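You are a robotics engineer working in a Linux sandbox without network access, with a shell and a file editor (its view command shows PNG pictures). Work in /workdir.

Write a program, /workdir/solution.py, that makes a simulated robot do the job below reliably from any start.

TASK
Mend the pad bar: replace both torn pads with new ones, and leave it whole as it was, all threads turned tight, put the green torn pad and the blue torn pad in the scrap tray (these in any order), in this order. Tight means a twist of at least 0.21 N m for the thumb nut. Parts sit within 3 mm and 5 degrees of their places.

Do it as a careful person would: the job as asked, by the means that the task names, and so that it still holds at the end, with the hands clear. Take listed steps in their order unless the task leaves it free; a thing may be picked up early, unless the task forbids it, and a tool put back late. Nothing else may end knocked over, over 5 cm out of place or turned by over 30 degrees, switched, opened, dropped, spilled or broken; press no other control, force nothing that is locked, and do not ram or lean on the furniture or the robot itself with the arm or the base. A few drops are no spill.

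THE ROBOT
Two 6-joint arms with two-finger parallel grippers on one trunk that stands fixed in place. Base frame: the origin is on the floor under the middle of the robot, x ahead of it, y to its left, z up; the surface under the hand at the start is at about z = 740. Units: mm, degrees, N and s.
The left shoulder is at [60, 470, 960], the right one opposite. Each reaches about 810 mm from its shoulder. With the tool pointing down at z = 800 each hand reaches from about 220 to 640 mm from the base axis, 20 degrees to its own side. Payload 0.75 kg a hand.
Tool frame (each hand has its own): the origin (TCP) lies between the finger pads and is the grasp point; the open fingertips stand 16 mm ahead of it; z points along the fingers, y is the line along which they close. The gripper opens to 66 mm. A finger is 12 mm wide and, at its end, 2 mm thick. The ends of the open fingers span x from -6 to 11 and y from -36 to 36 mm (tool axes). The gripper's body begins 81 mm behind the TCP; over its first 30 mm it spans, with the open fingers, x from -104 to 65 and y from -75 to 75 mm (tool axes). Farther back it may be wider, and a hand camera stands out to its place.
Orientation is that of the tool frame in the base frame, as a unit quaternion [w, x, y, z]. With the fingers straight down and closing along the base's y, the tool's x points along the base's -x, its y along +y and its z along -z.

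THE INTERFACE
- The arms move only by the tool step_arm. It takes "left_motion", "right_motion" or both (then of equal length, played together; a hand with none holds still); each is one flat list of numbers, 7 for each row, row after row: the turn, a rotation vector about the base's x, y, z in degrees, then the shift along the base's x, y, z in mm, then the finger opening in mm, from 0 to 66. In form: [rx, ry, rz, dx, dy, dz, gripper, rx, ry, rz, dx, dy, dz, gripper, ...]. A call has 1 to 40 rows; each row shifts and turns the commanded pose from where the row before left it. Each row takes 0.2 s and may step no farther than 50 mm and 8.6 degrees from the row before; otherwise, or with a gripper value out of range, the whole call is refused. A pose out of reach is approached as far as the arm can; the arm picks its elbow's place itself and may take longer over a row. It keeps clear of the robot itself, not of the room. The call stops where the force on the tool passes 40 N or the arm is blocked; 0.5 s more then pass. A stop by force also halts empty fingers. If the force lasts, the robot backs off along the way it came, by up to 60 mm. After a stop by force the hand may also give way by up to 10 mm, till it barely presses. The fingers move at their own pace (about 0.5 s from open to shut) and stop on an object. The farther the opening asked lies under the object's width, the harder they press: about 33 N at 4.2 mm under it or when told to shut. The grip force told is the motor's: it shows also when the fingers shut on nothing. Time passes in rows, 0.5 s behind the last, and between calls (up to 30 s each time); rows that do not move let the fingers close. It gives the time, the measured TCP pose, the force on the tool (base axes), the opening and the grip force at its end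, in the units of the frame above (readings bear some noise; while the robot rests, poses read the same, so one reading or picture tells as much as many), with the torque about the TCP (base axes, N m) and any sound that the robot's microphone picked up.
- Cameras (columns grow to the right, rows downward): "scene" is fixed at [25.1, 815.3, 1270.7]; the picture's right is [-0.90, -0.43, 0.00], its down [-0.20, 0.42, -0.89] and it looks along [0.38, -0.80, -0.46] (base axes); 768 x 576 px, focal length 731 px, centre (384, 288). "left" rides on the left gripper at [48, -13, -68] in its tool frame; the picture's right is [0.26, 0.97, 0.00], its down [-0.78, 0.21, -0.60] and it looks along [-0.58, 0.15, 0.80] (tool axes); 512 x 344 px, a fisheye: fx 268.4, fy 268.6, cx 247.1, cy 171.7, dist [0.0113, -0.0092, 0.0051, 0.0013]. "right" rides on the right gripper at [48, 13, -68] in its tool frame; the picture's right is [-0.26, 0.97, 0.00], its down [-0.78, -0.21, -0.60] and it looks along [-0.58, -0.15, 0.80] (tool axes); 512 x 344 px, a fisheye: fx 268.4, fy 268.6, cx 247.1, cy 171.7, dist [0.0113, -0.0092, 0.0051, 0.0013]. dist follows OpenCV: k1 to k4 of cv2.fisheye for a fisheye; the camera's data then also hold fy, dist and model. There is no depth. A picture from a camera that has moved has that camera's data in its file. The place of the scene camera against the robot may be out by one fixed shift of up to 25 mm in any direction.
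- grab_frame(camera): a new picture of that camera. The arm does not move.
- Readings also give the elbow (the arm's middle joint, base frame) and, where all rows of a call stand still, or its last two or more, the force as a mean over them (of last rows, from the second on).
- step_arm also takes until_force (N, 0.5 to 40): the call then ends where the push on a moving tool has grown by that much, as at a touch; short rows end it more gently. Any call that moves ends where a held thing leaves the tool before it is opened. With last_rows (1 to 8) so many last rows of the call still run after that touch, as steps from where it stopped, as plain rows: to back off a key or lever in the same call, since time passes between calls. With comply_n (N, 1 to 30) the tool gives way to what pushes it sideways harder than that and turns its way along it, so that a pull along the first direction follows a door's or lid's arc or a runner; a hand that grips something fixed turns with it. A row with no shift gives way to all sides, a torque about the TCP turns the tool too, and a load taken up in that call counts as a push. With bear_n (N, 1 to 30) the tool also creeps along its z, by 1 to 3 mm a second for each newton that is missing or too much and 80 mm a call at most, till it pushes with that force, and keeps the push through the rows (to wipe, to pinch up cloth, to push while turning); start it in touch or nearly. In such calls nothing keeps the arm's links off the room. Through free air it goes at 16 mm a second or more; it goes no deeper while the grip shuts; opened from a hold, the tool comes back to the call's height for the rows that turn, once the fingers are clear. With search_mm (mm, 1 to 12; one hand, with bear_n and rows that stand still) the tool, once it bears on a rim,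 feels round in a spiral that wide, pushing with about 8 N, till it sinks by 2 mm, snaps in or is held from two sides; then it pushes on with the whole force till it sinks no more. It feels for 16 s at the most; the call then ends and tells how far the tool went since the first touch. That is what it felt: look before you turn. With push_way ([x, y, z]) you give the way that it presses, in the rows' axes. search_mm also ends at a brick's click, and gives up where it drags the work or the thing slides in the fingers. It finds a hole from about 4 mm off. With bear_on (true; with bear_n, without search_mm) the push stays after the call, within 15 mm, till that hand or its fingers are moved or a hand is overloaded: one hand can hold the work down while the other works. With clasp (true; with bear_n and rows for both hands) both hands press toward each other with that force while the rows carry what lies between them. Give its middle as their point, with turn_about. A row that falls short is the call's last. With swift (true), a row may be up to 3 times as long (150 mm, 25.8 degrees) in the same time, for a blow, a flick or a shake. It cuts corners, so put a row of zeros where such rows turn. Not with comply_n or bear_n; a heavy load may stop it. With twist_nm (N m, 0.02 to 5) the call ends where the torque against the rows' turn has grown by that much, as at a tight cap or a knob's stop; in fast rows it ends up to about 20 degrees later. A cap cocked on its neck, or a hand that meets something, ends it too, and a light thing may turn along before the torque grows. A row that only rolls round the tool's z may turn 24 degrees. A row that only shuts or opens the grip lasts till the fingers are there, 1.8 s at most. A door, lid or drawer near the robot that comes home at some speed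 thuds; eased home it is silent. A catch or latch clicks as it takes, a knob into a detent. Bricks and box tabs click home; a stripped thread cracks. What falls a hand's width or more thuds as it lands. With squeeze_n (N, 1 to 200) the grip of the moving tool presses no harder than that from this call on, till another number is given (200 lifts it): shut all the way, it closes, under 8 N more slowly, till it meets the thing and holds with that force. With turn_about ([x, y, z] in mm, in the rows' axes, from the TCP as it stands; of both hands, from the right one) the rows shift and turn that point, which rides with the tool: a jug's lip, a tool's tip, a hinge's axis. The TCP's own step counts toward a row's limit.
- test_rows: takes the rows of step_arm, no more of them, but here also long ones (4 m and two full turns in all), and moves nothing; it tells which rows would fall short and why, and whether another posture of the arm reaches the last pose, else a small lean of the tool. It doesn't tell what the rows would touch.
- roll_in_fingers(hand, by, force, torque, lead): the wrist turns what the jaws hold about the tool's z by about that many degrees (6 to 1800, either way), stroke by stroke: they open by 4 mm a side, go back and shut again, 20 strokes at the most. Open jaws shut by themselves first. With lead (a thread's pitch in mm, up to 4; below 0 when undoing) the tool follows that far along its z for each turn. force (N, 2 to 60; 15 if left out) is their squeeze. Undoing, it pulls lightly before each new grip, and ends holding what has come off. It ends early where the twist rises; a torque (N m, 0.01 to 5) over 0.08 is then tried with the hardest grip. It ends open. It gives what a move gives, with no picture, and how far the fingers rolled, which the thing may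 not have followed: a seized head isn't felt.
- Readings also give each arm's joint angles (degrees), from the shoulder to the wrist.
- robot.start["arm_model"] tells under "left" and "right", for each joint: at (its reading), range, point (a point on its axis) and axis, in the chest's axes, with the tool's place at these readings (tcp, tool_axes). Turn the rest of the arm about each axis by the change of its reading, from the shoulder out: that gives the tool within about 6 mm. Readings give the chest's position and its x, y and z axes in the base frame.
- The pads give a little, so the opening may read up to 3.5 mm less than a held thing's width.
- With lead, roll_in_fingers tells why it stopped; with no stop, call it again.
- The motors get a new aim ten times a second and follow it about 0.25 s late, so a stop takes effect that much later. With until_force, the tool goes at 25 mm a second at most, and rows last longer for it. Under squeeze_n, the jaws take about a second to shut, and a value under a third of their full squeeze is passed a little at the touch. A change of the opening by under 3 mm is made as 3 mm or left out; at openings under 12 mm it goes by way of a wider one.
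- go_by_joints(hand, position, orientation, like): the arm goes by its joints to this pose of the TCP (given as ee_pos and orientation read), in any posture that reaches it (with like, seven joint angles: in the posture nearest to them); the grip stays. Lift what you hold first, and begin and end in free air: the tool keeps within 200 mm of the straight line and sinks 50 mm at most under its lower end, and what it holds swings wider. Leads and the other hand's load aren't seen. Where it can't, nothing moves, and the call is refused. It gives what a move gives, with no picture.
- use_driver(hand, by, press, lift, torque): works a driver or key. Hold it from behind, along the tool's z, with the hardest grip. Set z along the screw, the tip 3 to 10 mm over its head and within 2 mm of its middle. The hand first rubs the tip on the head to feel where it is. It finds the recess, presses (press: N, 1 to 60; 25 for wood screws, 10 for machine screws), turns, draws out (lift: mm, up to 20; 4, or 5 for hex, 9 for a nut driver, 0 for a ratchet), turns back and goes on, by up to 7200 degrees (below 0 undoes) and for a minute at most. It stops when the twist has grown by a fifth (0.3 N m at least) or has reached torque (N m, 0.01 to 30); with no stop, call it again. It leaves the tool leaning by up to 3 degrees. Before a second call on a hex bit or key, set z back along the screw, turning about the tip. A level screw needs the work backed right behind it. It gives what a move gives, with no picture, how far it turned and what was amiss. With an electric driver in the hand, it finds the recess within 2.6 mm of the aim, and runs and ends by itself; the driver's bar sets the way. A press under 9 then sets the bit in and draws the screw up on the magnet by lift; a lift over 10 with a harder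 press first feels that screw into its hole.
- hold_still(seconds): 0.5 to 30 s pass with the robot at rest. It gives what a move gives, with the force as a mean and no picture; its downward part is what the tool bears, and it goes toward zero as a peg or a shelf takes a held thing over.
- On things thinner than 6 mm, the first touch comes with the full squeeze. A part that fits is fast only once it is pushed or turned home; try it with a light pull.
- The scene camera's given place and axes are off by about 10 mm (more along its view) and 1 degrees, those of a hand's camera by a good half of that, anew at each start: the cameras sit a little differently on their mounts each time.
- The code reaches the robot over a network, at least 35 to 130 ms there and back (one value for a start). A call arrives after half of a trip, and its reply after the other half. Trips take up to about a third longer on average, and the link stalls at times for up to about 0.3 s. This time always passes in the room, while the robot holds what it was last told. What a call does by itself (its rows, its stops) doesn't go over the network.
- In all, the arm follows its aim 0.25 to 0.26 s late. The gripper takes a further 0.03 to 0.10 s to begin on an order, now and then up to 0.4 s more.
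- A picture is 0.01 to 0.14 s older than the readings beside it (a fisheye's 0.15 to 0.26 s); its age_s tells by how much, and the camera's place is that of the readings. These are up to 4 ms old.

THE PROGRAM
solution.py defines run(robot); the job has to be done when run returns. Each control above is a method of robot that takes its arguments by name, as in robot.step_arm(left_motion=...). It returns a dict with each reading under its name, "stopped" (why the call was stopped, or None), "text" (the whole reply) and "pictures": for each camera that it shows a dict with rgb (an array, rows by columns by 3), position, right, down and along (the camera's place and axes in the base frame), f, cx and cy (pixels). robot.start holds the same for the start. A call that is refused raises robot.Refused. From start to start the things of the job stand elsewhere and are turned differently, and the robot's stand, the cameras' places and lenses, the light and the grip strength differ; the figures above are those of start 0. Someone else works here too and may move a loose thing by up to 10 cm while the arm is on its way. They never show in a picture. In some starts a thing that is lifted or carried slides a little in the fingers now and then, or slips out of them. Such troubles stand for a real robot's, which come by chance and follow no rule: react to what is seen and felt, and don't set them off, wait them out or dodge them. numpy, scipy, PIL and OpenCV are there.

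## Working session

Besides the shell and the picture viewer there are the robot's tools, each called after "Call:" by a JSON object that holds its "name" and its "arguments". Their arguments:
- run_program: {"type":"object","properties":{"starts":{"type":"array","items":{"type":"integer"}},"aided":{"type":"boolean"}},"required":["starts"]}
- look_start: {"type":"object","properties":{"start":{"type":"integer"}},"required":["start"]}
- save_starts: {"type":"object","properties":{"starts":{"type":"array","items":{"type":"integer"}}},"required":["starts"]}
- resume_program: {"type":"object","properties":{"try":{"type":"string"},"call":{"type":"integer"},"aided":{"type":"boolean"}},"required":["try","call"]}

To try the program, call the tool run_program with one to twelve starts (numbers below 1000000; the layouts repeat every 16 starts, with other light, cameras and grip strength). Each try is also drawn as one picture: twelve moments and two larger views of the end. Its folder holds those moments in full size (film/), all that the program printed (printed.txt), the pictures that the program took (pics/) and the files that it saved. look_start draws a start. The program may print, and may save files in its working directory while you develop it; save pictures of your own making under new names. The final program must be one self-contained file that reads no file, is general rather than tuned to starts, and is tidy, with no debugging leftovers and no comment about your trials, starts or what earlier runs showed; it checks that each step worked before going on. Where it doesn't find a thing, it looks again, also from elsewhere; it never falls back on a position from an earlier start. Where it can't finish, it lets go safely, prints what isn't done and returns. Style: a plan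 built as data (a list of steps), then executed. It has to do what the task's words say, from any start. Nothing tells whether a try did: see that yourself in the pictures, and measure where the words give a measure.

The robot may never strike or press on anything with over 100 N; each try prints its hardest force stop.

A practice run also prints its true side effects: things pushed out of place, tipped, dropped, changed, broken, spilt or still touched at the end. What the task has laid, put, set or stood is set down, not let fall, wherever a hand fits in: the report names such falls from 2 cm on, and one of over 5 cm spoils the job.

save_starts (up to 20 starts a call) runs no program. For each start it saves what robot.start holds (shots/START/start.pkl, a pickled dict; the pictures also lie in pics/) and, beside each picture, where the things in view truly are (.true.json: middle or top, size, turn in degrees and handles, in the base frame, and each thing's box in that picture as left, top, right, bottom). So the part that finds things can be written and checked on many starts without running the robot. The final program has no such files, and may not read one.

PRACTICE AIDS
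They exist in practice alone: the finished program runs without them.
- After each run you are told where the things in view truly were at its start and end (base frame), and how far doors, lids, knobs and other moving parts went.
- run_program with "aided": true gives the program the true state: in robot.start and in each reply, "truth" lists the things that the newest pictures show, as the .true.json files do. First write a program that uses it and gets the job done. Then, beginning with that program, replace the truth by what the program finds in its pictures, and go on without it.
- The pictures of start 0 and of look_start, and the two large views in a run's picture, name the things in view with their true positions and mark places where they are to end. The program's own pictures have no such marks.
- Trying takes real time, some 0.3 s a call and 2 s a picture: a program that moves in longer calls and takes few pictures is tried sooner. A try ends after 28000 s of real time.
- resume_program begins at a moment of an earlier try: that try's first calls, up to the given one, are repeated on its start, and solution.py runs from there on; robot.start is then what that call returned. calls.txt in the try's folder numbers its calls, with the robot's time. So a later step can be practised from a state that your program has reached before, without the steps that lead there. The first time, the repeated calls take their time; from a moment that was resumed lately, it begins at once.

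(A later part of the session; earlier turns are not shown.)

```bash
cd /workdir; ls; ls dev; wc -l dev/p*.py dev/dev*.py; cat dev/mk.sh; ls runs | tail -5
```

```text
__pycache__
dev
pics
runs
shots
solution.py
start0
a1.py
cfg.json
cov.py
devlib.py
devrun.py
e.py
exp10.py
lags.py
lg0.py
lg1.py
lg2.py
mk.sh
mont.py
off.py
old
old2
ov.py
p1_core.py
p2_arm.py
p3_model.py
p4_bench.py
p5_job.py
pl0.py
rep.py
sh.py
sheet.py
sv0.py
sv1.py
sv2.py
x1.py
x2.py
x3.py
x4.py
x5.py
x6.py
x7.py
  376 dev/p1_core.py
  321 dev/p2_arm.py
  123 dev/p3_model.py
  263 dev/p4_bench.py
  430 dev/p5_job.py
   41 dev/pl0.py
   34 dev/devlib.py
   48 dev/devrun.py
 1636 total
#!/bin/bash
cd /workdir; cat dev/p1_core.py dev/p2_arm.py dev/p3_model.py dev/p4_bench.py dev/p5_job.py dev/devlib.py dev/devrun.py > solution.py; echo "${1:-{\}}" > dev/cfg.json; python3 -m py_compile solution.py
040_start48
040_start58
041_start48
042_start48
042_start58
```

```bash
cd /workdir; cat dev/p1_core.py dev/p2_arm.py
```

```text
from dataclasses import dataclass
from itertools import islice, product

import cv2
import numpy as np
from numpy.linalg import inv, norm
from scipy.spatial import ConvexHull
from scipy.spatial.transform import Rotation

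# ---------------------------------------------------------------- rigid motions (mm, degrees)

X, Y, Z = np.eye(3)
DOWN = np.diag([-1.0, 1.0, -1.0])


class Trouble(Exception):
    """A step did not work."""


def rot(vector):
    return cv2.Rodrigues(np.radians(np.asarray(vector, float)))[0]


def rotvec(R):
    return Rotation.from_matrix(R).as_rotvec(degrees=True)


def pose(R=np.eye(3), p=(0, 0, 0)):
    T = np.eye(4)
    T[:3, :3], T[:3, 3] = R, p
    return T


def shift(x=0.0, y=0.0, z=0.0):
    return pose(p=(x, y, z))


def apply(T, points):
    return np.asarray(points, float) @ T[:3, :3].T + T[:3, 3]


def yawed(angle):
    return pose(rot(Z * angle))


def twist(x, pivot):
    """The motion that turns by x[3:] about pivot and then shifts by x[:3]."""
    R = rot(x[3:])
    return pose(R, pivot + np.asarray(x[:3]) - R @ pivot)


def gap(A, B):
    """Shift and turn that lead from pose A to pose B."""
    return np.r_[B[:3, 3] - A[:3, 3], rotvec(B[:3, :3] @ A[:3, :3].T)]


def heading(v):
    return np.degrees(np.arctan2(v[..., 1], v[..., 0]))


def wrap(angle, period=360.0):
    return (angle + period / 2) % period - period / 2


def tilt(T):
    return np.degrees(np.arccos(np.clip(T[2, 2], -1, 1)))


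# ---------------------------------------------------------------- pictures

# Middle and spread of (log red/green, log blue/green, log brightness), balanced on the table mat.
COLOURS = {
    "table": ((-.29, -.17, 0.0), (.07, .07, .35)),
    "green": ((-.42, -1.0, -.15), (.16, .38, .6)),
    "red": ((.80, -.08, -.15), (.30, .13, .6)),
    "blue": ((-.40, .48, -.15), (.17, .17, .6)),
    "white": ((.02, -.04, .35), (.07, .07, .35)),
    "wood": ((.22, -.45, 0.0), (.09, .16, .55)),
    "yellow": ((.16, -1.15, .2), (.09, .40, .45)),
    "black": ((-.02, .03, -1.1), (.11, .12, .5)),
    "metal": ((-.03, 0.0, .1), (.10, .07, .6)),
    "chrome": ((-.02, .01, -.4), (.08, .07, 1.1)),
}
COLOUR = {name: i for i, name in enumerate([*COLOURS, "any"])}
MAT_RGB = np.float32([110, 150, 125])


class View:
    """A picture with its camera's pose and, for each pixel, how well it suits each colour."""

    def __init__(self, picture, T=None):
        self.rgb = picture["rgb"]
        self.h, self.w = self.rgb.shape[:2]
        axes = np.array([picture["right"], picture["down"], picture["along"]]).T
        self.T = pose(axes, picture["position"]) if T is None else T
        self.dist = picture.get("dist")
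        self.f = np.array([picture["f"], picture.get("fy", picture["f"])])
        self.c = np.array([picture["cx"], picture["cy"]])
        smooth = cv2.GaussianBlur(self.rgb.astype(np.float32), (0, 0), 0.7)
        a, b, _ = self.tints(smooth)
        mat = (a < -.12) & (a > -.55) & (b > -.38) & (b < .05) & (smooth[..., 1] > 50)
        self.img = smooth * MAT_RGB / (np.median(smooth[mat], 0) if mat.sum() > 500 else MAT_RGB)
        tints = self.tints(self.img)
        like = np.dstack([np.exp(-.5 * sum(((t - m) / s) ** 2 for t, m, s in zip(tints, *c)))
                          for c in COLOURS.values()])
        self.like = np.dstack([like / (like + .25 * like.max(2, keepdims=True) + .003), np.full_like(a, .8)])
        self.clear = np.ones((self.h // 4, self.w // 4), bool)

    @staticmethod
    def tints(img):
        log = np.log(img + 10)
        return log[..., 0] - log[..., 1], log[..., 2] - log[..., 1], np.log((img.mean(2) + 10) / 138)

    def bend(self, angle):
        return np.polyval([*self.dist[::-1], 1], angle * angle)

    def pixel(self, points):
        p = (points - self.T[:3, 3]) @ self.T[:3, :3]
        if self.dist is None:
            return self.c + self.f * p[..., :2] / np.maximum(p[..., 2:], 1e-3)
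        r = np.hypot(p[..., 0], p[..., 1]) + 1e-9
        angle = np.minimum(np.arctan2(r, p[..., 2]), 1.6)
        return self.c + self.f * p[..., :2] * (angle * self.bend(angle) / r)[..., None]

    def ray(self, pixels):
        m = (np.asarray(pixels, float) - self.c) / self.f
        r = norm(m, axis=-1) + 1e-9
        angle = np.arctan(r)
        if self.dist is not None:
            for _ in range(5):
                angle = r / self.bend(angle)
        d = np.concatenate([m * (np.sin(angle) / r)[..., None], np.cos(angle)[..., None]], -1)
        return d @ self.T[:3, :3].T

    def at_height(self, pixels, z):
        d = self.ray(pixels)
        return self.T[:3, 3] + d * ((z - self.T[2, 3]) / np.minimum(d[..., 2], -1e-3))[..., None]

    def inside(self, u, margin=4):
        lit = norm((u - self.c) / self.f, axis=-1) < 1.08
        return lit & (u > margin).all(-1) & (u[..., 0] < self.w - 1 - margin) & (u[..., 1] < self.h - 1 - margin)

    def mask(self, bodies):
        """Marks the part of the picture that these bodies hide."""
        rows, columns = np.indices(self.clear.shape)
        hidden = cast(self, bodies, np.c_[columns.ravel(), rows.ravel()] * 4 + 1.5)[0] >= 0
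        self.clear = cv2.dilate(hidden.reshape(rows.shape).astype(np.uint8), np.ones((3, 3))) == 0

    def shows(self, u):
        x, y = np.moveaxis((u / 4).astype(int), -1, 0)
        return self.inside(u) & self.clear[y.clip(0, self.h // 4 - 1), x.clip(0, self.w // 4 - 1)]

    def suits(self, u, colour):
        x, y = np.moveaxis(np.rint(u).astype(int), -1, 0)
        return self.like[y.clip(0, self.h - 1), x.clip(0, self.w - 1), colour]


class Solid:
    """A convex body of one colour, with upright bores (y, radius). Only a traced outline is sought in pictures."""

    def __init__(self, points, colour=None, traced=True, bores=()):
        self.points, self.bores = np.asarray(points, float), bores
        self.colour = COLOUR.get(colour, -1)
        self.traced = traced and colour is not None
        hull = ConvexHull(self.points)
        self.planes, face = np.unique(hull.equations.round(6), axis=0, return_inverse=True)
        face = face.ravel()
        edges = np.array([(tri[k - 2], tri[k - 1], face[i], face[j])
                          for i, (tri, near) in enumerate(zip(hull.simplices, hull.neighbors))
                          for k, j in enumerate(near) if i < j and face[i] != face[j]])
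        self.ends, self.faces = self.points[edges[:, :2]], edges[:, 2:]
        self.middle = self.points.mean(0)
        self.radius = norm(self.points - self.middle, axis=1).max()

    def hit(self, eye, rays):
        depth = np.full(len(rays), np.inf)
        m = self.middle - eye
        near = np.flatnonzero(m @ m - (rays @ m) ** 2 < self.radius ** 2)
        if len(near):
            slope = rays[near] @ self.planes[:, :3].T
            t = -(self.planes[:, :3] @ eye + self.planes[:, 3]) / np.where(slope == 0, 1e-12, slope)
            enter, leave = np.where(slope < 0, t, 0).max(1), np.where(slope >= 0, t, np.inf).min(1)
            met = (enter < leave) & (leave > 0)
            for y, radius in self.bores:
                off = [norm((eye + rays[near] * end[:, None] - Y * y)[:, :2], axis=1) for end in (enter, leave)]
                met &= np.maximum(*off) > radius
            depth[near] = np.where(met, enter, np.inf)
        return depth

    def distance(self, points):
        return (points @ self.planes[:, :3].T + self.planes[:, 3]).max(1)

    def outline(self, eye, step):
        """Points on the outline, step radians apart, with their outward normals."""
        front = self.planes[:, :3] @ eye + self.planes[:, 3] > 0
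        ends = self.ends[front[self.faces[:, 0]] != front[self.faces[:, 1]]]
        outward = ends.mean(1) - self.middle
        for (y, radius), z in product(self.bores, (self.points[:, 2].min(), self.points[:, 2].max())):
            rim = ring(radius, z, 36, (0, y))
            ends = np.vstack([ends, np.stack([rim, np.roll(rim, 1, 0)], 1)])
            outward = np.vstack([outward, (0, y, z) - rim])
        along, sight = ends[:, 1] - ends[:, 0], ends.mean(1) - eye
        normal = np.cross(sight, along)
        length = norm(normal, axis=1) / (sight ** 2).sum(1)
        normal *= (np.sign((normal * outward).sum(1)) / (norm(normal, axis=1) + 1e-12))[:, None]
        run = np.r_[0, np.cumsum(length)]
        at = np.arange(step / 2, run[-1], step)
        i = np.searchsorted(run, at) - 1
        return ends[i, 0] + along[i] * ((at - run[i]) / length[i])[:, None], normal[i]


def grid(xs, ys, zs):
    return np.array(list(product(xs, ys, zs)), float)


def ring(radius, z, count, at=(0, 0)):
    a = np.arange(count) * 2 * np.pi / count
    return np.c_[at[0] + radius * np.cos(a), at[1] + radius * np.sin(a), np.full(count, z)]


def box(xs, ys, zs, colour=None, **options):
    return Solid(grid(xs, ys, zs), colour, **options)


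def lathe(profile, colour=None, at=(0, 0), sides=24, **options):
    return Solid(np.vstack([ring(radius, z, sides, at) for radius, z in profile]), colour, **options)


def placed(solids, T):
    return [(solid, T) for solid in solids]


def cast(view, bodies, pixels):
    """Index of the body that each pixel shows (-1 for none) and its distance."""
    rays = view.ray(pixels)
    best, who = np.full(len(rays), np.inf), np.full(len(rays), -1)
    for i, (solid, T) in enumerate(bodies):
        depth = solid.hit((view.T[:3, 3] - T[:3, 3]) @ T[:3, :3], rays @ T[:3, :3])
        nearer = depth < best
        best[nearer], who[nearer] = depth[nearer], i
    return who, best


def clearance(points, bodies, limit=40.0):
    """How near the points come to the bodies (at most limit)."""
    for solid, T in bodies:
        near = norm(points - apply(T, solid.middle), axis=1) < solid.radius + max(limit, 0)
        if near.any():
            limit = min(limit, solid.distance((points[near] - T[:3, 3]) @ T[:3, :3]).min())
    return limit


def visible_edges(view, bodies, others, step=4.0):
    """Outline points that should show, their normals in the picture and the colours inside and outside."""
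    points, normals, owner = [], [], []
    for i, (solid, T) in enumerate(bodies):
        if solid.traced:
            p, n = solid.outline((view.T[:3, 3] - T[:3, 3]) @ T[:3, :3], step / view.f[0])
            points.append(apply(T, p))
            normals.append(n @ T[:3, :3].T)
            owner += [i] * len(p)
    points, normals, owner = np.vstack(points), np.vstack(normals), np.array(owner, int)
    u = view.pixel(points)
    shown = view.inside(u)
    points, normals, owner, u = points[shown], normals[shown], owner[shown], u[shown]
    tangent = view.pixel(points + 1e-3 * np.cross(normals, points - view.T[:3, 3])) - u
    n = tangent[:, ::-1] * (1, -1) / (norm(tangent, axis=1, keepdims=True) + 1e-12)
    n *= np.sign(((view.pixel(points + .1 * normals) - u) * n).sum(1))[:, None]
    everything = bodies + others
    colours = np.array([solid.colour for solid, _ in everything] + [COLOUR["table"]])
    on, behind, beyond = cast(view, everything, np.vstack([u - .3 * n, u - 2 * n, u + 2 * n]))[0].reshape(3, -1)
    inner, outer = colours[owner], colours[beyond]
    keep = (on == owner) & (colours[behind] == inner) & (outer != inner) & (outer >= 0)
    return points[keep], n[keep], inner[keep], outer[keep]


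def seek_edges(view, u, n, inner, outer, span):
    """Offsets along the normals to the best step from the inner to the outer colour, and which were found."""
    s = np.arange(-span - 3, span + 3.01, .5)
    line = u[:, None] + n[:, None] * s[:, None]
    across = (n[:, ::-1] * (-1, 1))[:, None]
    profile = sum(cv2.remap(view.img, (line + k * across).astype(np.float32), None, cv2.INTER_LINEAR,
                            borderMode=cv2.BORDER_REPLICATE) for k in (-1, 0, 1)) / 3
    slope = norm(profile[:, 2:] - profile[:, :-2], axis=2)[:, 4:-4]
    a, b = view.suits(line, inner[:, None]), view.suits(line, outer[:, None])
    match = a[:, 2:-10] * np.maximum(b[:, 10:-2], .35 * (1 - a[:, 10:-2]))
    middle = slope[:, 1:-1]
    peak = (middle >= slope[:, :-2]) & (middle > slope[:, 2:]) & (middle > 4)
    score = peak * match * np.sqrt(np.minimum(middle, 25)) * np.exp(-.5 * (s[6:-6] / span) ** 2)
    i, j = np.arange(len(u)), score.argmax(1)
    before, top, after = slope[i, j], slope[i, j + 1], slope[i, j + 2]
    offset = s[6:-6][j] + .25 * (after - before) / np.maximum(2 * top - before - after, 1e-6)
    return offset, peak[i, j] & (match[i, j] > .12)


class Fit:
    """Moves a model, against a prior, until its edges lie on those in one or more pictures.

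    edges(D) gives (view, points, normals, inner, outer) for each picture, for the model moved by D.
    The prior is six standard deviations, or a covariance, of shift and turn about pivot.
    """

    def __init__(self, edges, pivot, prior, spans):
        prior = np.asarray(prior, float)
        weight = inv(prior if prior.ndim == 2 else np.diag(prior ** 2))
        pivot = np.array(pivot, float)
        self.x, self.D, self.info = np.zeros(6), np.eye(4), np.zeros((6, 6))
        self.found, self.share = 0, 0.0
        for span in spans:
            matches, total = [], 0
            for view, points, n, inner, outer in edges(self.D):
                total += len(points)
                if len(points):
                    u = view.pixel(points)
                    offset, ok = seek_edges(view, u, n, inner, outer, span)
                    matches.append((view, apply(inv(self.D), points[ok]), n[ok], ((u * n).sum(1) + offset)[ok]))
            if sum(len(m[1]) for m in matches) < 6:
                return

            def misses(x):
                D = twist(x, pivot)
                return np.concatenate([(v.pixel(apply(D, p)) * n).sum(1) - goal for v, p, n, goal in matches])

            for scale in np.geomspace(span, max(span / 6, .6), 6):
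                r = misses(self.x)
                J = np.column_stack([(misses(self.x + e) - r) * 100 for e in np.eye(6) * .01])
                Jw = J.T / (1 + (r / scale) ** 2) ** 2 / max(scale, 1) ** 2
                self.info = Jw @ J
                self.x = self.x - np.linalg.solve(self.info + weight, Jw @ r + weight @ self.x)
            self.D = twist(self.x, pivot)
        self.found = int((abs(misses(self.x)) < 1.2).sum())
        self.share = self.found / total


def fit_bodies(views, bodies, others, pivot, prior, spans=(10, 5, 3)):
    def edges(D):
        moved = [(solid, D @ T) for solid, T in bodies]
        return [(view, *visible_edges(view, moved, others + view.fingers())) for view in views]

    return Fit(edges, pivot, prior, spans)


def layer(views, cells, z, colour):
    """For each picture, how well the cells at height z suit a colour, and whether it shows them."""
    points = np.dstack([cells, np.full(cells.shape[:2], z)])
    pixels = [view.pixel(points) for view in views]
    return (np.array([view.suits(u, COLOUR[colour]) for view, u in zip(views, pixels)]),
            np.array([view.shows(u) for view, u in zip(views, pixels)]))


def plane(low, high, step):
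< truncated lines 352-382 >
....array([0, .07, 0, 0, 0, 0])            # by friction, for each mm of lever
SAG = np.array([0, .16, .07, 0, .04, 0])        # by the arm's weight, for each mm of lever
UNSURE = np.array([1, 1.5, 2.5, 1, 2, 1])       # at most, by what is learnt on the way
GIVE = .04                                      # by each newton of load, for each mm of lever

REACH = (225.0, 601.0)  # of the wrist from the shoulder
HAND = 199.7            # from the wrist to the TCP
STAND = (186.0, 858.0)  # how far forward and up the robot's stand keeps the hands away
OPEN = 66.0
# Three straight edges of the finger on the +y side, measured from its inner face.
FINGER_EDGES = np.array([[(-1.04, -.08, 16), (8.77, -.08, 16)], [(-23.2, 6.11, -45), (-1.04, -.08, 16)],
                         [(8.77, 1.92, 16), (16.98, 19.88, -25)]])
FINGER_HULLS = [
    [(9.2, -.3, 16.5), (-1.6, -.3, 16.5), (9.2, 2.5, 16.5), (-1.6, 2.5, 16.5), (-34, 8, -75), (18.5, 23, -30),
     (12, 8, -75), (-20, 40, -75)],
    grid((0, 25), (13, 45), (-75, -31))]
FINGERS = {side: [Solid(np.array(h) * (1, side, 1)) for h in FINGER_HULLS] for side in (1, -1)}
FINGER_POINTS = np.vstack([np.linspace(a, b, 12) for a, b in (
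    ((8.8, 0, 16), (14, 6, -45)), ((-1, 0, 16), (-23, 6, -45)), ((4, 2, 16), (0, 28, -45)),
    ((8.8, 2, 16), (21, 28, -45)), ((-1, 2, 16), (-23, 28, -45)))] + [grid((10, 23), (30, 45), [-33])])
BODY_POINTS = np.vstack([grid((-35, -5, 25), np.linspace(-72, 72, 7), [-81]), grid((38, 50, 62), (-25, 0, 25), [-60]),
                         grid(np.linspace(-104, 65, 9), np.linspace(-75, 75, 7), [-110]),
                         grid((-135, 70), (-75, 0, 75), (-120, -150))])


def hand_points(T, opening):
    fingers = [(FINGER_POINTS + Y * opening / 2) * (1, side, 1) for side in (1, -1)]
    return apply(T, np.vstack(fingers + [BODY_POINTS]))


class Shot(View):
    """A picture from a hand's camera, whose pose follows what is learnt about the arm afterwards."""

    def __init__(self, arm):
        super().__init__(arm.robot.grab_frame(camera=arm.side)["pictures"][arm.side])
        self.arm, self.q, self.width = arm, arm.q, arm.width
        self.update()

    def update(self):
        self.hand = self.arm.true_pose(self.q)
        self.T = self.hand @ self.arm.mount
        return self

    def fingers(self):
        return [b for side in (1, -1) for b in placed(FINGERS[side], self.hand @ shift(y=side * self.width / 2))]


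class Arm:
    """One arm: its kinematics, what the camera has taught about its errors, and moves that allow for friction.

    Poses passed in and out are true poses of the fingers, not those that the motors read.
    """

    def __init__(self, robot, side):
        self.robot, self.side = robot, side
        start = robot.start
        model, chest = start["arm_model"][side], np.round(start["chest position"])
        self.q0 = np.array(model["at"])[JOINTS]
        self.limits = np.array(model["range"])[JOINTS]
        self.points = np.array(model["point"])[JOINTS] + chest
        self.axes = np.array(model["axis"])[JOINTS]
        self.axes /= norm(self.axes, axis=1, keepdims=True)
        self.home = pose(Rotation.from_matrix(np.array(model["tool_axes"]).T).as_matrix(), model["tcp"] + chest)
        self.outward = np.sign(self.points[1, 1])
        # Errors: six joint zeros, the fingers' frame on the wrist (6), droop with reach (2), the stand (3).
        self.errors = np.zeros(17)
        self.doubt = np.diag(np.array([3, 1.5, 1.8, 3, 3, 2.5, .8, .6, 1.2, .3, .3, .5, .15, .2, 20, 20, 2]) ** 2)
        self.read(start)
        self.q_seen = self.q
        self.mount = inv(self.forward(self.q)) @ View(start["pictures"][side]).T
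        self.command = pose(DOWN, self.forward(self.q)[:3, 3] + (1, 0, 8))
        self.lag = np.zeros(6)  # the part of each joint's trail that is learnt on the way
        self.opening = OPEN
        self.rested = True
        self.load = None                # the thing in the fingers
        self.hold = self.caught = None  # its pose in them: as last seen, and as it was gripped or has slid to

    # ---- kinematics

    def forward(self, q, jacobian=False):
        T, axes, points = np.eye(4), [], []
        for axis, point, turn in zip(self.axes, self.points, q - self.q0):
            axes.append(T[:3, :3] @ axis)
            points.append(apply(T, point))
            R = rot(axis * turn)
            T = T @ pose(R, point - R @ point)
        T = T @ self.home
        if not jacobian:
            return T
        return T, np.vstack([np.radians(np.cross(axes, T[:3, 3] - points)).T, np.transpose(axes)])

    def true_pose(self, q, errors=None):
        e = self.errors if errors is None else errors
        reach = norm(self.forward(q)[:2, 3] - self.points[1, :2]) / 100 - 4.5
        q = q + e[:6] + np.r_[0, e[12:14] * reach, 0, 0, 0]
        return shift(*e[14:]) @ self.forward(q) @ pose(rot(e[9:12]), e[6:9])

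    def solve(self, T, q, model=None):
        """Joint readings near q that put the fingers at T, or None."""
        scale = np.array([1, 1, 1, 3, 3, 3])
        for _ in range(30):
            miss = gap((model or self.true_pose)(q), T) * scale
            if abs(miss).max() < .01:
                return q
            J = self.forward(q + (0 if model else self.errors[:6]), True)[1] * scale[:, None]
            step = np.linalg.solve(J.T @ J + 1e-3 * np.eye(6), J.T @ miss)
            q = q + step * min(1, 20 / abs(step).max())
        return None

    @property
    def shoulder(self):
        return self.points[1] + self.errors[14:]

    def span(self, T):
        """From the shoulder to the wrist."""
        return T[:3, 3] - HAND * T[:3, 2] - self.shoulder

    def reaches(self, T):
        span = self.span(T)
        return norm(span[:2]) > REACH[0] and norm(span) < REACH[1]

    def posture(self, T):
        """Joint readings for T that keep away from the limits, or None."""
        if not self.reaches(T):
            return None
        swing = -self.outward * heading(self.span(T))
        q = self.solve(T, np.array([swing, 25, 75, 0, 75, swing + self.outward * (heading(T[:3, 1]) - 90)]))
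        if q is None:
            return None
        q[5] = wrap(q[5])
        free = (q > self.limits[:, 0] + 4).all() and (q < self.limits[:, 1] - 4).all()
        points = hand_points(self.forward(q), OPEN)
        barred = ((points[:, 0] < STAND[0]) & (points[:, 2] < STAND[1])).any()
        return q if free and q[4] > 18 and not barred else None

    def within_reach(self, T):
        """T, moved level toward the shoulder or away from it as far as needed."""
        span = self.span(T)
        far = norm(span[:2])
        fit = np.clip(far, REACH[0] + 1, np.sqrt((REACH[1] - 1) ** 2 - span[2] ** 2))
        return shift(*span[:2] * (fit / far - 1)) @ T

    @property
    def T(self):
        return self.true_pose(self.q)

    @property
    def p(self):
        return self.T[:3, 3]

    def extent(self, T):
        """Points on the hand and its load, with the hand at T."""
        points = hand_points(T, self.width)
        return np.vstack([points, apply(T @ self.hold, self.load.kind.cloud)]) if self.load else points

    def read(self, reply):
        q = np.array(reply[self.side + "_joint angles"])[JOINTS]
        T, J = self.forward(q, True)
        J, miss = J[:3] / .04, (reply[self.side + "_ee_pos"] - T[:3, 3]) / .04
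        self.q = q + np.linalg.solve(J.T @ J + np.eye(6) / .03 ** 2, J.T @ miss)
        self.width = reply[self.side + "_width"]
        self.force = np.array(reply[self.side + "_force"])
        self.torque = np.dot(reply[self.side + "_moment"], -T[:3, 2])

    # ---- camera and calibration

    def look(self):
        if not self.rested:
            self.rest()
        view = Shot(self)
        view.mask(view.fingers() + (self.load.bodies(self.T @ self.hold) if self.load else []))
        return view

    def calibrate_camera(self):
        """Finds how the camera sits against the fingers, from their edges at several openings."""
        shots = []
        for opening in (20, 42, OPEN):
            self.grip(opening)
            view = self.look()
            view.T = self.mount
            shots.append((view, self.width))
        t = np.linspace(.12, .9, 12)[:, None]

        def edges(D):
            for (view, width), side in product(shots, (1, -1)):
                for a, b in (FINGER_EDGES + Y * width / 2) * (1, side, 1):
                    points = apply(D, a + (b - a) * t)
                    along = side * (view.pixel(points + 1e-3 * (b - a)) - view.pixel(points))
                    n = along[:, ::-1] * (1, -1) / norm(along, axis=1, keepdims=True)
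                    yield view, points, n, np.full(len(t), COLOUR["black"]), np.full(len(t), COLOUR["table"])

        fit = Fit(edges, self.mount[:3, 3], [6, 6, 6, .5, .5, .5], (40, 30, 20, 10, 5, 3, 3))
        self.note("camera", fit.share, fit.x)
        if fit.share > .7:
            self.mount = inv(fit.D) @ self.mount
        return fit.share > .7

    def realign(self, D):
        """Takes it that all that was reckoned so far truly lies moved by the level motion D."""
        self.errors[14:16] += (apply(D, self.shoulder) - self.shoulder)[:2]
        self.errors[0] -= self.outward * heading(D[:3, 0])

    def localise(self, view, landmarks, others, spans):
        """Refines the arm's errors from a picture of landmarks; gives how far that moved the hand, or None."""
        travel = min(abs(view.q - self.q_seen).max(), 60) / 60
        self.doubt = self.doubt + np.diag(np.r_[[.04, .04, .06, .08, .08, .08], [.15] * 3, [0] * 8] ** 2) * travel
        self.q_seen, T = view.q, view.update().hand
        H = np.column_stack([gap(T, self.true_pose(view.q, self.errors + e)) * 100 for e in np.eye(17) * .01])
        spread = H @ self.doubt @ H.T
        loose = 2 * spread + np.diag(np.array([1.5, 1.5, 1.5, .6, .6, .6]) ** 2)
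        fit = fit_bodies([view], landmarks, others, T[:3, 3], loose, spans)
        if fit.found < 40 or fit.share < .45:
            return None
        noise = inv(fit.info * .3 + inv(loose) * .01) + np.diag(np.array([.15, .15, .2, .08, .08, .08]) ** 2)
        seen = -np.linalg.solve(fit.info + inv(loose) * .01, (fit.info + inv(loose)) @ fit.x)
        gain = self.doubt @ H.T @ inv(spread + noise)
        self.errors = self.errors + gain @ seen
        self.doubt = self.doubt - gain @ H @ self.doubt
        return norm(gap(T, view.update().hand)[:3])

    # ---- motion

    def aim(self, q, way=0, press=0.0):
        """The command that takes the joints to q, each moving its way, and presses down there with so many newtons."""
        lever = self.forward(q, True)[1][2]
        borne = (self.load.kind.weight if self.load else 0) - press
        return self.forward(q + self.lag + lever * (SAG + GIVE * borne) + way * (STICK + RUB * abs(lever)))

    def send(self, commands, opening=None):
        """Plays commanded poses, a row or more each."""
        self.opening, self.rested = self.opening if opening is None else opening, False
        rows, last = [], self.command
        for T in commands:
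            step = gap(last, T)
            spin = norm(np.cross(step[3:], last[:3, 2])) + norm(step[:3]) < 1e-3
            n = int(max(norm(step[:3]) / 45, norm(step[3:]) / (23.9 if spin else 8.4))) + 1
            rows += [[*step[3:] / n, *step[:3] / n, self.opening]] * n
            last = T
        for i in range(0, len(rows), 40):
            reply = self.robot.step_arm(**{self.side + "_motion": np.ravel(rows[i:i + 40]).tolist()})
            self.read(reply)
            if reply["stopped"]:
                self.command = self.forward(self.q)
                raise Trouble(f"the {self.side} arm stopped: {reply['stopped'].split(': ', 1)[-1].split(';')[0]}")
        self.command = last

    def rest(self):
        """Sets the command where no joint is urged either way, so that the arm neither creeps nor presses."""
        self.send([self.aim(self.q)])
        self.rested = True

    def settle(self):
        """Rests in free air by an absolute command: rows are relative, and their sum strays from what is reckoned."""
        self.lag = self.lag * .6
        T = self.aim(self.q)
        try:
            self.read(self.robot.go_by_joints(
                hand=self.side, position=T[:3, 3].tolist(), like=np.insert(self.q, 2, 0).tolist(),
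                orientation=np.roll(Rotation.from_matrix(T[:3, :3]).as_quat(), 1).tolist()))
        except self.robot.Refused as refusal:
            self.note("REFUSED", refusal)
            return
        self.command, self.rested = T, True

    def grip(self, opening):
        self.send([self.aim(self.q)] + [self.aim(self.q)] * 2, opening)

    def follow(self, postures, free=True, press=0.0):
        """Goes through the postures, one to a row. In free air it learns from where it comes to rest."""
        commands, last, way, run = [], self.q.copy(), np.zeros(6), np.zeros(6)
        for q in postures:
            step = (q - last) * (abs(q - last) > .06)
            run = run * (step * way >= 0) + abs(step)
            way, last = np.where(step == 0, way, np.sign(step)), last + step
            commands.append(self.aim(q, way, press))
        self.send(commands)
        if free:
            self.lag = np.clip(self.lag + .35 * np.clip(q - self.q, -1, 1) * (run > .3), -UNSURE, UNSURE)

    def postures(self, poses):
        path = [self.q]
        for T in poses:
            q = self.solve(T, path[-1])
            if q is None or (q < self.limits[:, 0]).any() or (q > self.limits[:, 1]).any():
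                raise Trouble(f"the {self.side} arm cannot reach {T[:3, 3].round()}")
            path.append(q)
        return path[1:]

    def line(self, T, pace):
        start = self.T
        step = gap(start, T)
        n = int(max(norm(step[:3]) / pace, norm(step[3:]) / 7.5)) + 1
        return self.postures([twist(step * k / n, start[:3, 3]) @ start for k in range(1, n + 1)])

    def move(self, T, pace=15.0, **options):
        """Goes straight to T, pace mm to a row."""
        self.follow(self.line(T, pace), **options)

    def approach(self, T, within=1.0, tries=3, pace=8.0):
        """Comes down on T with a run-up for every joint, which is the only way they stop where they should."""
        for _ in range(tries):
            miss = gap(self.T, T)
            if norm(miss[:3] * (1, 1, .5)) < within and norm(miss[3:]) < .7 * within:
                return
            path = self.line(shift(z=6) @ T, pace)
            goal = self.solve(T, path[-1])
            run = goal - path[-1]
            run = np.where(run < -.01, -1, 1) * np.maximum(abs(run), .4)
            self.follow(path[:-1] + [goal - run * k for k in (1, 1, .75, .5, .25, 0)])

    def roll(self, by):
        """Turns the last joint alone; above 0 is anticlockwise from above."""
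        n = int(abs(by) / 23) + 1
        self.send([self.command @ yawed(-by * k / n) for k in range(1, n + 1)])
```

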